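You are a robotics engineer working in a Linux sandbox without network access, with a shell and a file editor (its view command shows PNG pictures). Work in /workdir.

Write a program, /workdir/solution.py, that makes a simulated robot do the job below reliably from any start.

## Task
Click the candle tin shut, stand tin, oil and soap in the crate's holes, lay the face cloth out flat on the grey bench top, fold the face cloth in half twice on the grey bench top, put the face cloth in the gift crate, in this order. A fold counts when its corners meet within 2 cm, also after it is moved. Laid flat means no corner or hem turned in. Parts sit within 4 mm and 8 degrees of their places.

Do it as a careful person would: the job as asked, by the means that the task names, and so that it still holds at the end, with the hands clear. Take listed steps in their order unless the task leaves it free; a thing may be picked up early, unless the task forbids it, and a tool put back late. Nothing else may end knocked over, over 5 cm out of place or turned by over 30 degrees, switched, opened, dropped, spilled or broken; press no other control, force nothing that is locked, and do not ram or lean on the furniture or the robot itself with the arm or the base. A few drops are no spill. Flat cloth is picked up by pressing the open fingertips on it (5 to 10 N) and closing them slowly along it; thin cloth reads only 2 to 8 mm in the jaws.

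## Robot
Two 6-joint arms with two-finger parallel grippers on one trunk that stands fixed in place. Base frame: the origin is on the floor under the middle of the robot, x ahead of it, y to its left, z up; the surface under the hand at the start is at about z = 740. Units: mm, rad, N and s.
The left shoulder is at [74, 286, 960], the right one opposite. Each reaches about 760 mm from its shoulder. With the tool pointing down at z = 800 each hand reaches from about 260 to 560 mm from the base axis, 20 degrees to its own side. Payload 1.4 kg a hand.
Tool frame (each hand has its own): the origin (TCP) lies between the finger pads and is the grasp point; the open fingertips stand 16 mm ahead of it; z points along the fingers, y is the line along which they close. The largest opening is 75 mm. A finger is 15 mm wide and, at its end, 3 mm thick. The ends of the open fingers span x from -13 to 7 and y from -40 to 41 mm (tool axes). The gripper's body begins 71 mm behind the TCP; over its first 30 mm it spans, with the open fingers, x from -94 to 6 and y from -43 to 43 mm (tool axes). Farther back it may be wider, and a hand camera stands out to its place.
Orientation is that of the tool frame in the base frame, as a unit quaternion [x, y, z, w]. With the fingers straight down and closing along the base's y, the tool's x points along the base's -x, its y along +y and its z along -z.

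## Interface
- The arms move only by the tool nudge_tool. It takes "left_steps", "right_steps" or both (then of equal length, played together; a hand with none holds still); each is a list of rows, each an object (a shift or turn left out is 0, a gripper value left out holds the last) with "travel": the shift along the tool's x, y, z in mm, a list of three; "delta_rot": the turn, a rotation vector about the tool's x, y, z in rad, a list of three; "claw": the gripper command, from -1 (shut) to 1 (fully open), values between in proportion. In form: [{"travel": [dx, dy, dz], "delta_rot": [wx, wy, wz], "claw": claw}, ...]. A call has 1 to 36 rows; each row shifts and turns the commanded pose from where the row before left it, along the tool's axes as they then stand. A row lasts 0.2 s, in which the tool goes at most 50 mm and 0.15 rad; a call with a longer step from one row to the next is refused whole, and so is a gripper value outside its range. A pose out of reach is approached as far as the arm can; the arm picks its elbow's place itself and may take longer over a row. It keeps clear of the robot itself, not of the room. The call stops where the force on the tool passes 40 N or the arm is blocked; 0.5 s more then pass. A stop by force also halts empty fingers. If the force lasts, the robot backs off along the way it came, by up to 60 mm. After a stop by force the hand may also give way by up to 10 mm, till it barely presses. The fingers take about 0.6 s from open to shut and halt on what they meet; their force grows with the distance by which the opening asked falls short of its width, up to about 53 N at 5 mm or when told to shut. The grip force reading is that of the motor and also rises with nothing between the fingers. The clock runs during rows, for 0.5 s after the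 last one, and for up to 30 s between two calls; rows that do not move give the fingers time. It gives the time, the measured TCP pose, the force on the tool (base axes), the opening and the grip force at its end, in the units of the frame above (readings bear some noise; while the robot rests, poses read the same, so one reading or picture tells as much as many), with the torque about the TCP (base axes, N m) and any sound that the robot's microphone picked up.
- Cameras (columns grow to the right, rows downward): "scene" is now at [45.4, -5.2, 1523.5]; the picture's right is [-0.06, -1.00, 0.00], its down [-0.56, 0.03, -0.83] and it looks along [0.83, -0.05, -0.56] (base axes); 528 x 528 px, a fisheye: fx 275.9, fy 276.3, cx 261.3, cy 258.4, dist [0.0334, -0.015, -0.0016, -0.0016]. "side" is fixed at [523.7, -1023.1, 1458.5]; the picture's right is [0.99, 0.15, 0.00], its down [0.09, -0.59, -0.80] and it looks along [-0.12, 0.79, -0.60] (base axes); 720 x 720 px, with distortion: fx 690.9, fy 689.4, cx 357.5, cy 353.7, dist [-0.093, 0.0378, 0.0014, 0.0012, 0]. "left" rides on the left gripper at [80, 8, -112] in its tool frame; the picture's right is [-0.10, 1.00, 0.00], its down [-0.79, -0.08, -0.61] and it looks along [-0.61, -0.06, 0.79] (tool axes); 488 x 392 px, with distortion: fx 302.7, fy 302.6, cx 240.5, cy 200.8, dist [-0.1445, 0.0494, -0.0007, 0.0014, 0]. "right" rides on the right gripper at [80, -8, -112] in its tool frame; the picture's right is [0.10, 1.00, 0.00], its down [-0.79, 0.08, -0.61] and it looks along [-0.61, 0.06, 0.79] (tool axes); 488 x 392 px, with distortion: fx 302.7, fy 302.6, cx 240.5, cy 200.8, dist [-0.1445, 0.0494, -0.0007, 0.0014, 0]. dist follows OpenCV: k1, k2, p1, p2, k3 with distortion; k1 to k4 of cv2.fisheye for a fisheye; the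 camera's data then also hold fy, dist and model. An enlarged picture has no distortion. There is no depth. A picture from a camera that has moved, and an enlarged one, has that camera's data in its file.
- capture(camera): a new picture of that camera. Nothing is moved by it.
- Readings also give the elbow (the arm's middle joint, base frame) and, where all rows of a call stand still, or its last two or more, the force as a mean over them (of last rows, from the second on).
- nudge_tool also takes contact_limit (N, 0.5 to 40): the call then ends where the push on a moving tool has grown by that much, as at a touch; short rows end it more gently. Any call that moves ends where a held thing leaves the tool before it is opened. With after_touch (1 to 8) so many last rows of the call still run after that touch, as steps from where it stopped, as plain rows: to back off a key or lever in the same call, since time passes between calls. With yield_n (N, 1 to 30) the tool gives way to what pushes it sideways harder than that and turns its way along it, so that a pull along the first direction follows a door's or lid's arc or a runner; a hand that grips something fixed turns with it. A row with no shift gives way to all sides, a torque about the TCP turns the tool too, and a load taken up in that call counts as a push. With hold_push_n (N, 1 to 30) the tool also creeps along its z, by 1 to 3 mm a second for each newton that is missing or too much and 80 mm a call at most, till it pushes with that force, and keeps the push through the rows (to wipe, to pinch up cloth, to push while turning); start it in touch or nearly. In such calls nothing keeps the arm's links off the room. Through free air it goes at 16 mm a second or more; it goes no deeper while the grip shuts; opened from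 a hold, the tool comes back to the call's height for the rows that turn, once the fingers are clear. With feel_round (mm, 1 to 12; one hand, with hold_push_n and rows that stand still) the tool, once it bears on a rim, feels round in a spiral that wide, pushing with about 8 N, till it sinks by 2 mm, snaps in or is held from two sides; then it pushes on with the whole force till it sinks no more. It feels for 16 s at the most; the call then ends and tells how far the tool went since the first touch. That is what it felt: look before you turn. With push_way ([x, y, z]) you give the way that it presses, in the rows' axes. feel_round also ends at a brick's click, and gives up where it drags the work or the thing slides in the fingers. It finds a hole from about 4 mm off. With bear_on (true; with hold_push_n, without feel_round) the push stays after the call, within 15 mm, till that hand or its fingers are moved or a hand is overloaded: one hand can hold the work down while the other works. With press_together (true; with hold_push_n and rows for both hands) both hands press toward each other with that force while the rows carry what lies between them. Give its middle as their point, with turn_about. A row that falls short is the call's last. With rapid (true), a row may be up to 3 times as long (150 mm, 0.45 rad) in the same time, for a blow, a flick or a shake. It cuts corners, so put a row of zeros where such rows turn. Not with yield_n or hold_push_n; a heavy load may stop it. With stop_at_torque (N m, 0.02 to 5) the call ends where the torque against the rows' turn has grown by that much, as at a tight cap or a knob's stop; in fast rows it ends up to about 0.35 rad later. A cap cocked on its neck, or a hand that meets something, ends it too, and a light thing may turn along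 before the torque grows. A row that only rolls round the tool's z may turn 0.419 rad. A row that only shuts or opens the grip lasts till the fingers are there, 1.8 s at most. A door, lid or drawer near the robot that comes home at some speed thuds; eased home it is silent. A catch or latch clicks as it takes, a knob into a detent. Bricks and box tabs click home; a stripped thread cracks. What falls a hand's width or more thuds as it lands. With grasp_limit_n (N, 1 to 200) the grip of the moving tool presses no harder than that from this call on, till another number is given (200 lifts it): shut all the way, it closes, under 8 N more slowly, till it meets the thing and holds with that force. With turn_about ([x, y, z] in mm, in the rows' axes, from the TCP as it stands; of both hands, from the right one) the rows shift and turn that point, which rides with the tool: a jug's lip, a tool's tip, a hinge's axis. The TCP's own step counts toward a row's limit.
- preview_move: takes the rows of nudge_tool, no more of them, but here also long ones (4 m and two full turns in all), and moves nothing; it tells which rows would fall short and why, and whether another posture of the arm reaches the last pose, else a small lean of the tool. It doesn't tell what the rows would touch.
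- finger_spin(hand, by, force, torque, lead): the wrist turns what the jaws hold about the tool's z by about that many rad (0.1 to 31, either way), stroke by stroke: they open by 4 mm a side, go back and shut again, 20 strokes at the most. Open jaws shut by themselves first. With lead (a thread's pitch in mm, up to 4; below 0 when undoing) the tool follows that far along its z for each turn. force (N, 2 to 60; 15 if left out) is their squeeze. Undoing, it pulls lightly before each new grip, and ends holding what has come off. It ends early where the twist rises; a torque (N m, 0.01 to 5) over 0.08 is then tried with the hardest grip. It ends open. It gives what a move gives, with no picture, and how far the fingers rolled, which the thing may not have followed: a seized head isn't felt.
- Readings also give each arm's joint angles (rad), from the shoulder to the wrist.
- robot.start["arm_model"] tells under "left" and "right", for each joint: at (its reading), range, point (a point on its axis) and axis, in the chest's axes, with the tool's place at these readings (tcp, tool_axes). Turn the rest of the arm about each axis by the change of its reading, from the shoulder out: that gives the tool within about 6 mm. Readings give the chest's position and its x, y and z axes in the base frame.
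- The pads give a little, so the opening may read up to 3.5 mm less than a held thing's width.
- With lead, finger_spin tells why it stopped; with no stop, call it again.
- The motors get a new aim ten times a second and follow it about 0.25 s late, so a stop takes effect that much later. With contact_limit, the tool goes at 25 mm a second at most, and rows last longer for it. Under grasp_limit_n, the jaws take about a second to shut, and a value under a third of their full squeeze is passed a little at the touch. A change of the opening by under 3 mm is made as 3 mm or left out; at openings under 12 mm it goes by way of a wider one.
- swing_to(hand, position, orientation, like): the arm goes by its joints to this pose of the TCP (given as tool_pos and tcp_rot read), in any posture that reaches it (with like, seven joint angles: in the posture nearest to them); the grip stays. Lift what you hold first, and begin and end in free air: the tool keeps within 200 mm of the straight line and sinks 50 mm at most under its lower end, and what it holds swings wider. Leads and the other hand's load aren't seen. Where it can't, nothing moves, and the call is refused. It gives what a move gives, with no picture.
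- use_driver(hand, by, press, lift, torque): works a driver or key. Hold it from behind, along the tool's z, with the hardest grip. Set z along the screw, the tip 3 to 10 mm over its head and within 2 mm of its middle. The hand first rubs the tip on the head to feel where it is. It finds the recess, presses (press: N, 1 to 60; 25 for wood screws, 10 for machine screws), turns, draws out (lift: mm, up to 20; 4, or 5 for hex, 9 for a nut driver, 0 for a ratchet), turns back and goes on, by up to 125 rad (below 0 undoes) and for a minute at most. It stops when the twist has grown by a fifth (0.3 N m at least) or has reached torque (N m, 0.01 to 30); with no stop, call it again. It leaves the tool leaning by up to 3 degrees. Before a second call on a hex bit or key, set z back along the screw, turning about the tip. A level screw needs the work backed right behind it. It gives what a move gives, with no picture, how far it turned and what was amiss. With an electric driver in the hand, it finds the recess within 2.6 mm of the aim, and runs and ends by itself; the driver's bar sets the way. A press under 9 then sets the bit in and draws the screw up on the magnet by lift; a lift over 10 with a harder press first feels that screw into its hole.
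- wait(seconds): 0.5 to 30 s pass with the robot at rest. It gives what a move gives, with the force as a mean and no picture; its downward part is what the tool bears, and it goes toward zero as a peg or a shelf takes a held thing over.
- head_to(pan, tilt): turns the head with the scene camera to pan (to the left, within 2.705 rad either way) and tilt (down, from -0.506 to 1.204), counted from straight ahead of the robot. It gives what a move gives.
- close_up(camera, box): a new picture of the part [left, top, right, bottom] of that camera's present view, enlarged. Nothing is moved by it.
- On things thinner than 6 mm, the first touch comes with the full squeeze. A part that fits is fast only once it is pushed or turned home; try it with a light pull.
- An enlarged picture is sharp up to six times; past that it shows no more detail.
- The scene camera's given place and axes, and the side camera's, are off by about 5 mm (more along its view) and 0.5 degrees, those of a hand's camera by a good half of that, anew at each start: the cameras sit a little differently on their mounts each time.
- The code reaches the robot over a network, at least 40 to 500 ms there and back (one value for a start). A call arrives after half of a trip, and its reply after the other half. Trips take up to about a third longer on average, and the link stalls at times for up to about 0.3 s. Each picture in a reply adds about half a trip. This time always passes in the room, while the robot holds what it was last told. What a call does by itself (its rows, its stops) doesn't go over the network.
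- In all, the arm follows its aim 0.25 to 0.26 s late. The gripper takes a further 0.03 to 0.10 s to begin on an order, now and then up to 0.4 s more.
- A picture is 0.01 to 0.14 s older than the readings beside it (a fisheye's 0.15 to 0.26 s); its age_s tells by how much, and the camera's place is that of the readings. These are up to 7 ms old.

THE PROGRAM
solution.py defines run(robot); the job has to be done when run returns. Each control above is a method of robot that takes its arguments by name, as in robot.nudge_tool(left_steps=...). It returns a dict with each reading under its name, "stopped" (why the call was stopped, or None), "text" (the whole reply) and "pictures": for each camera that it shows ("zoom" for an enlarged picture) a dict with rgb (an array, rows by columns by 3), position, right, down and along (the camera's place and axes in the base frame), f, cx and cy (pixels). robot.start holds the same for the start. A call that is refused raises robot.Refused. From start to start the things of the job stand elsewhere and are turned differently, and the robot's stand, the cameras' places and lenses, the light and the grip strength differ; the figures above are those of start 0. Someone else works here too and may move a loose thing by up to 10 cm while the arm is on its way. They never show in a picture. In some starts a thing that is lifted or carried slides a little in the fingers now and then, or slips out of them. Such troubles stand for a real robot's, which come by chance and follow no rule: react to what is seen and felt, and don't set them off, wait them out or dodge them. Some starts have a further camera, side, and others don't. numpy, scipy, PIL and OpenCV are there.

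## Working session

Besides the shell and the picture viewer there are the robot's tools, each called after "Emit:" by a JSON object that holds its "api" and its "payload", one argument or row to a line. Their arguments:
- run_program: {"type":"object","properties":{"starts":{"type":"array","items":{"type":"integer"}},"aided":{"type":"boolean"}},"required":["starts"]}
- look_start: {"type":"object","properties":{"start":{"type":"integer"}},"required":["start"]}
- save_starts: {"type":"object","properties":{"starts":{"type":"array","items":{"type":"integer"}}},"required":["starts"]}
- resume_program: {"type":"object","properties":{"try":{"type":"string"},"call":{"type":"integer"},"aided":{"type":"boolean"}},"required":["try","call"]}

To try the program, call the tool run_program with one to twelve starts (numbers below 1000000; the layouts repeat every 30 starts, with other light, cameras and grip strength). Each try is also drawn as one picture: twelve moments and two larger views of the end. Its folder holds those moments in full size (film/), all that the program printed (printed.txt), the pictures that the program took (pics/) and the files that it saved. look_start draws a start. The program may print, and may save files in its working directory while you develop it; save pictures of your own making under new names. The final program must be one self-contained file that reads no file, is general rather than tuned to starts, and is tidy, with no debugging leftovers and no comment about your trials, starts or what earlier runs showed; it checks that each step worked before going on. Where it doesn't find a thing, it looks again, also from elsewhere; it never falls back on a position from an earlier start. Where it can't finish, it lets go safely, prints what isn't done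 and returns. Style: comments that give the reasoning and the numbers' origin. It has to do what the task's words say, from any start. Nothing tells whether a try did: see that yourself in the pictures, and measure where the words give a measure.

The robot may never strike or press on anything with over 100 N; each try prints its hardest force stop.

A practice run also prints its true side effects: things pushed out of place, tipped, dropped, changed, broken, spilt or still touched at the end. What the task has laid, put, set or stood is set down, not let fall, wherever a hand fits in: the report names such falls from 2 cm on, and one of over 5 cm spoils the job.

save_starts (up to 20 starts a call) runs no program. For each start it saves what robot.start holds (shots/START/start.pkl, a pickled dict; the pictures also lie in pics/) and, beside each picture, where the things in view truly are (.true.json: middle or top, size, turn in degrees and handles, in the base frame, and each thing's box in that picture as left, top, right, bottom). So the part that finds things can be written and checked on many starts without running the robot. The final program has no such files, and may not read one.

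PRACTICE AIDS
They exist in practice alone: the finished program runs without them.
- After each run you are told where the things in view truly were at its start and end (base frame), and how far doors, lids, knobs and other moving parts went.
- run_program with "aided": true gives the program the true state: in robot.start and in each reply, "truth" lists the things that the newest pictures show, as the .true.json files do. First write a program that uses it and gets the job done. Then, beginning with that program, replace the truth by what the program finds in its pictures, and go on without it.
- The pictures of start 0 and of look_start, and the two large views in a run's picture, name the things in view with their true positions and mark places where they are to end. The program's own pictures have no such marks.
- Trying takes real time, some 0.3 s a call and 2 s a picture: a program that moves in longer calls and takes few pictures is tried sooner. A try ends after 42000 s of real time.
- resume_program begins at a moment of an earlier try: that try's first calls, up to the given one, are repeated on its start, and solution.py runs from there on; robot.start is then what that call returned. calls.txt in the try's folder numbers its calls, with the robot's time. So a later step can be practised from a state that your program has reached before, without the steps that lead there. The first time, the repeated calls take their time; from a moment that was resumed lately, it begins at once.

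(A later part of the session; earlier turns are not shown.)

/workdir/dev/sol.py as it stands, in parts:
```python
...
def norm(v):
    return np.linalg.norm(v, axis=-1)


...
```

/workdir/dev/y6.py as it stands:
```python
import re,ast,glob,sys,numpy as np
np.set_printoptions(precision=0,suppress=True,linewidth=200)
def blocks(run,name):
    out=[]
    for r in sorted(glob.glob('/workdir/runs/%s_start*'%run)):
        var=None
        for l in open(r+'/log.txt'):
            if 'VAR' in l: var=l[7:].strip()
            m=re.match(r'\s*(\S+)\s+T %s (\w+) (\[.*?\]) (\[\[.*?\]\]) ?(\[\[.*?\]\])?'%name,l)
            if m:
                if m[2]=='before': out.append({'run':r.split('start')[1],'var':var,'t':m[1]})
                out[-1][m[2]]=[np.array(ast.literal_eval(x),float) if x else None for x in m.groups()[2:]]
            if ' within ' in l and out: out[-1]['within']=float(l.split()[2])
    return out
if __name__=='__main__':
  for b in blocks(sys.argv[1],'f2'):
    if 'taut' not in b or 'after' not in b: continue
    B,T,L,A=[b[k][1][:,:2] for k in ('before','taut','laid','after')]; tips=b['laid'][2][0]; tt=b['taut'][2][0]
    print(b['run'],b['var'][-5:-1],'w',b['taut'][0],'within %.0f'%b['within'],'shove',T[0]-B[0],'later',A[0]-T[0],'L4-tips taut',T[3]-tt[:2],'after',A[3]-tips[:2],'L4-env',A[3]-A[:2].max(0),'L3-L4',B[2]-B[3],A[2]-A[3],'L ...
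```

View /workdir/dev/m1.png

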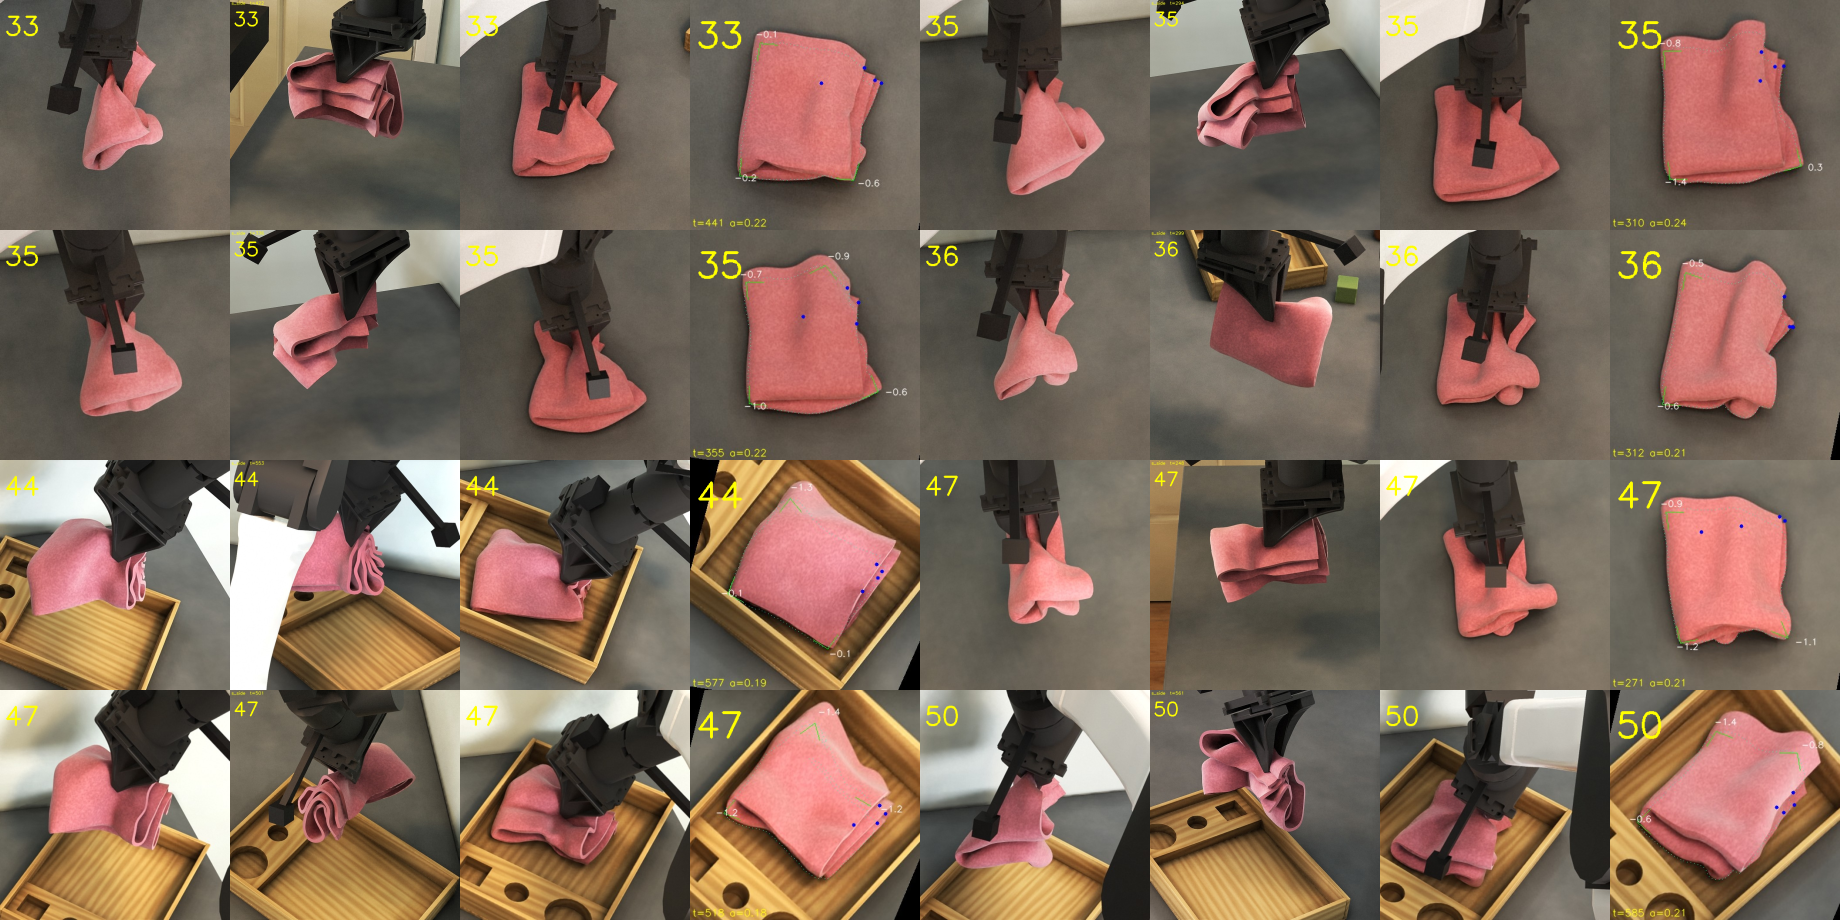

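```bash
cd /workdir && cat > dev/y8.py <<'E'
from y6 import *
for run in ('033','026'):
  for b in blocks(run,'f2'):
    if 'taut' not in b or 'after' not in b: continue
    ok=np.linalg.norm(b['after'][1][3,:2]-b['after'][1][2,:2])<40
    s=''
    for k in ('down','slid','shut','taut'):
        t=b[k][2][0]; s+=' %s t%s L4%s L3%s'%(k[:2],np.array([t[0]-b['before'][1][3,0],t[2]]),(b[k][1][3]-t*[1,0,0])[::2],(b[k][1][2]-t*[1,0,0])[::2])
    print(b['run'],'OK  ' if ok else 'LOST',b['shut'][0],re.sub(r'\. ?| (?= )|(?<=\[) ',' ',s).replace('  ',' ').replace(' ]',']').replace('[ ','['))
E
python3 dev/y8.py; grep -h "scoop" runs/033_start*/log.txt | awk '{printf "%s %s %s | ", $3,$4,$5}'
```

```text
33 OK   [6.]  do t[-3 28] L4[3 3] L3[6 17] sl t[46 21] L4[-44  3] L3[-40 14] sh t[49 18] L4[-43  3] L3[-43  9] ta t[7 28] L4[-34  3] L3[-37 25]
35 OK   [6.]  do t[-6 30] L4[6 4] L3[11 16] sl t[43 20] L4[-42  3] L3[-34 10] sh t[46 18] L4[-42  3] L3[-35  9] ta t[4 24] L4[-28  3] L3[-25  9]
36 OK   [5.]  do t[-9 27] L4[2 5] L3[9 11] sl t[60 23] L4[-51  3] L3[-39 16] sh t[64 22] L4[-50  5] L3[-40 15] ta t[3 24] L4[-31  7] L3[-29 26]
36 LOST [7.]  do t[-5 29] L4[5 9] L3[15 20] sl t[43 23] L4[-38 12] L3[-29 19] sh t[46 20] L4[-38 12] L3[-35 20] ta t[6 27] L4[-24  4] L3[-26 16]
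44 LOST [9.]  do t[-1 31] L4[1 8] L3[11 16] sl t[47 19] L4[-35  6] L3[-27 16] sh t[51 16] L4[-40  6] L3[-28 21] ta t[9 25] L4[-24 17] L3[-25 22]
44 OK   [7.]  do t[-3 31] L4[3 7] L3[13 15] sl t[47 19] L4[-44  3] L3[-34 19] sh t[50 17] L4[-38  3] L3[-34 23] ta t[7 26] L4[-26  6] L3[-29 36]
47 OK   [8.]  do t[-4 29] L4[4 8] L3[18 16] sl t[46 20] L4[-41  3] L3[-25 27] sh t[49 20] L4[-25  3] L3[-22 40] ta t[7 25] L4[-19  9] L3[-19 43]
47 OK   [8.]  do t[0 32] L4[0 6] L3[6 15] sl t[49 21] L4[-45  3] L3[-40 19] sh t[51 20] L4[-39  3] L3[-41 21] ta t[9 23] L4[-31  3] L3[-34 24]
50 OK   [7.]  do t[-8 28] L4[18 5] L3[25 10] sl t[63 22] L4[-47  3] L3[-40  9] sh t[65 20] L4[-45  3] L3[-38  8] ta t[4 26] L4[-34  3] L3[-28  9]
51 LOST [6.]  do t[1 30] L4[-1 9] L3[6 13] sl t[51 20] L4[-45  4] L3[-40 10] sh t[52 17] L4[-45  9] L3[-40 29] ta t[5 24] L4[-37  6] L3[-35 32]
52 OK   [6.]  do t[-4 30] L4[4 5] L3[11 11] sl t[43 19] L4[-42  3] L3[-33 16] sh t[46 16] L4[-40  3] L3[-31 30] ta t[6 25] L4[-30  3] L3[-31 27]
56 OK   [8.]  do t[-7 27] L4[9 3] L3[22 18] sl t[65 23] L4[-61  3] L3[-47 14] sh t[67 21] L4[-56  3] L3[-44 16] ta t[4 26] L4[-46  3] L3[-36 14]
67 OK   [5.]  do t[-2 30] L4[2 9] L3[15 16] sl t[48 22] L4[-41  5] L3[-27 14] sh t[51 21] L4[-37  3] L3[-29 22] ta t[8 25] L4[-27  3] L3[-22 31]
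70 OK   [6.]  do t[0 30] L4[0 3] L3[3 15] sl t[50 22] L4[-47  3] L3[-44 24] sh t[51 18] L4[-43  3] L3[-44 10] ta t[10 25] L4[-37  3] L3[-41 16]
70 LOST [5.]  do t[2 31] L4[-2 6] L3[4 16] sl t[51 23] L4[-45  3] L3[-40 15] sh t[53 19] L4[-44  3] L3[-34 45] ta t[9 24] L4[-35  3] L3[-29 51]
10 LOST [3.]  do t[4 30] L4[-4 6] L3[2 15] sl t[54 25] L4[-41  7] L3[-34 12] sh t[54 20] L4[-42  6] L3[-34 11] ta t[11 23] L4[-23  4] L3[-22  9]
14 LOST [6.]  do t[5 29] L4[-5 3] L3[2 15] sl t[45 19] L4[-41  3] L3[-31 18] sh t[46 13] L4[-40  3] L3[-29  8] ta t[11 25] L4[-30  3] L3[-21 10]
17 LOST [4.]  do t[11 31] L4[-11  7] L3[0 11] sl t[52 23] L4[-35  4] L3[-30 10] sh t[52 18] L4[-35  3] L3[-29  5] ta t[20 26] L4[-29  3] L3[-23  7]
20 OK   [8.]  do t[-6 28] L4[6 4] L3[5 17] sl t[42 22] L4[-40  3] L3[-38 16] sh t[44 20] L4[-37  3] L3[-35 12] ta t[4 25] L4[-30  3] L3[-29 10]
20 LOST [4.]  do t[1 31] L4[-1 9] L3[6 15] sl t[36 22] L4[-25  9] L3[-12 13] sh t[40 18] L4[-32 12] L3[-16 13] ta t[9 26] L4[-10 10] L3[-6 30]
21 LOST [4.]  do t[2 31] L4[-2 3] L3[3 15] sl t[42 21] L4[-42  6] L3[-34 22] sh t[41 16] L4[-38 10] L3[-27 34] ta t[10 25] L4[-18  3] L3[-13 56]
22 OK   [8.]  do t[2 31] L4[-2 7] L3[11 11] sl t[48 18] L4[-48  3] L3[-33 13] sh t[52 15] L4[-42  3] L3[-34 20] ta t[11 23] L4[-33  3] L3[-31 24]
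22 OK   [6.]  do t[3 31] L4[-3 3] L3[2 12] sl t[38 18] L4[-32  3] L3[-29 10] sh t[42 13] L4[-33  3] L3[-32  3] ta t[12 24] L4[-23  3] L3[-20  5]
26 OK   [7.]  do t[2 32] L4[-2 4] L3[15 9] sl t[50 23] L4[-48  3] L3[-29  7] sh t[52 20] L4[-45  3] L3[-30  8] ta t[8 25] L4[-31  3] L3[-19  8]
26 OK   [5.]  do t[0 30] L4[0 9] L3[2 15] sl t[39 23] L4[-38  8] L3[-34 13] sh t[39 20] L4[-36  5] L3[-32 10] ta t[9 25] L4[-26  3] L3[-24  9]
37 OK   [4.]  do t[-1 30] L4[1 9] L3[8 11] sl t[46 23] L4[-21 11] L3[-11 11] sh t[48 20] L4[-22 15] L3[-9 31] ta t[10 24] L4[-11 15] L3[-8 30]
4 OK   [9.]  do t[-1 32] L4[1 10] L3[0 14] sl t[35 22] L4[-34  5] L3[-33 10] sh t[39 19] L4[-34  3] L3[-32  6] ta t[8 24] L4[-24  3] L3[-27 10]
4 OK   [7.]  do t[1 29] L4[-1 3] L3[8 12] sl t[40 21] L4[-42  3] L3[-32 16] sh t[42 18] L4[-38  3] L3[-31 25] ta t[11 27] L4[-31  3] L3[-28 28]
40 OK   [5.]  do t[-1 30] L4[1 11] L3[5 16] sl t[37 22] L4[-36  5] L3[-31 10] sh t[39 20] L4[-37  3] L3[-33  9] ta t[9 25] L4[-30  3] L3[-29  9]
7 OK   [8.]  do t[3 29] L4[-3 4] L3[2 16] sl t[51 22] L4[-49  3] L3[-42 28] sh t[55 20] L4[-46  3] L3[-42 42] ta t[11 25] L4[-39  3] L3[-38 48]
left [90.0, 29.0] | left [90.0, 43.0] | left [90.0, 29.0] | left [90.0, 29.0] | left [90.0, 29.0] | left [90.0, 29.0] | left [90.0, 29.0] | left [90.0, 43.0] | left [90.0, 29.0] | left [90.0, 43.0] | left [90.0, 43.0] | left [90.0, 43.0] | left [90.0, 29.0] | left [90.0, 43.0] | left [90.0, 43.0] | 
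```

```bash
cd /workdir; wc -l src/*
```

```text
   252 src/10_geometry.py
    93 src/15_things.py
   313 src/20_camera.py
   294 src/30_robot.py
   169 src/40_survey.py
   150 src/45_finding.py
   322 src/50_placing.py
   136 src/52_crate.py
   206 src/55_cloth_sight.py
   322 src/60_cloth_moves.py
   287 src/65_cloth_work.py
    83 src/80_job.py
  2627 total
```

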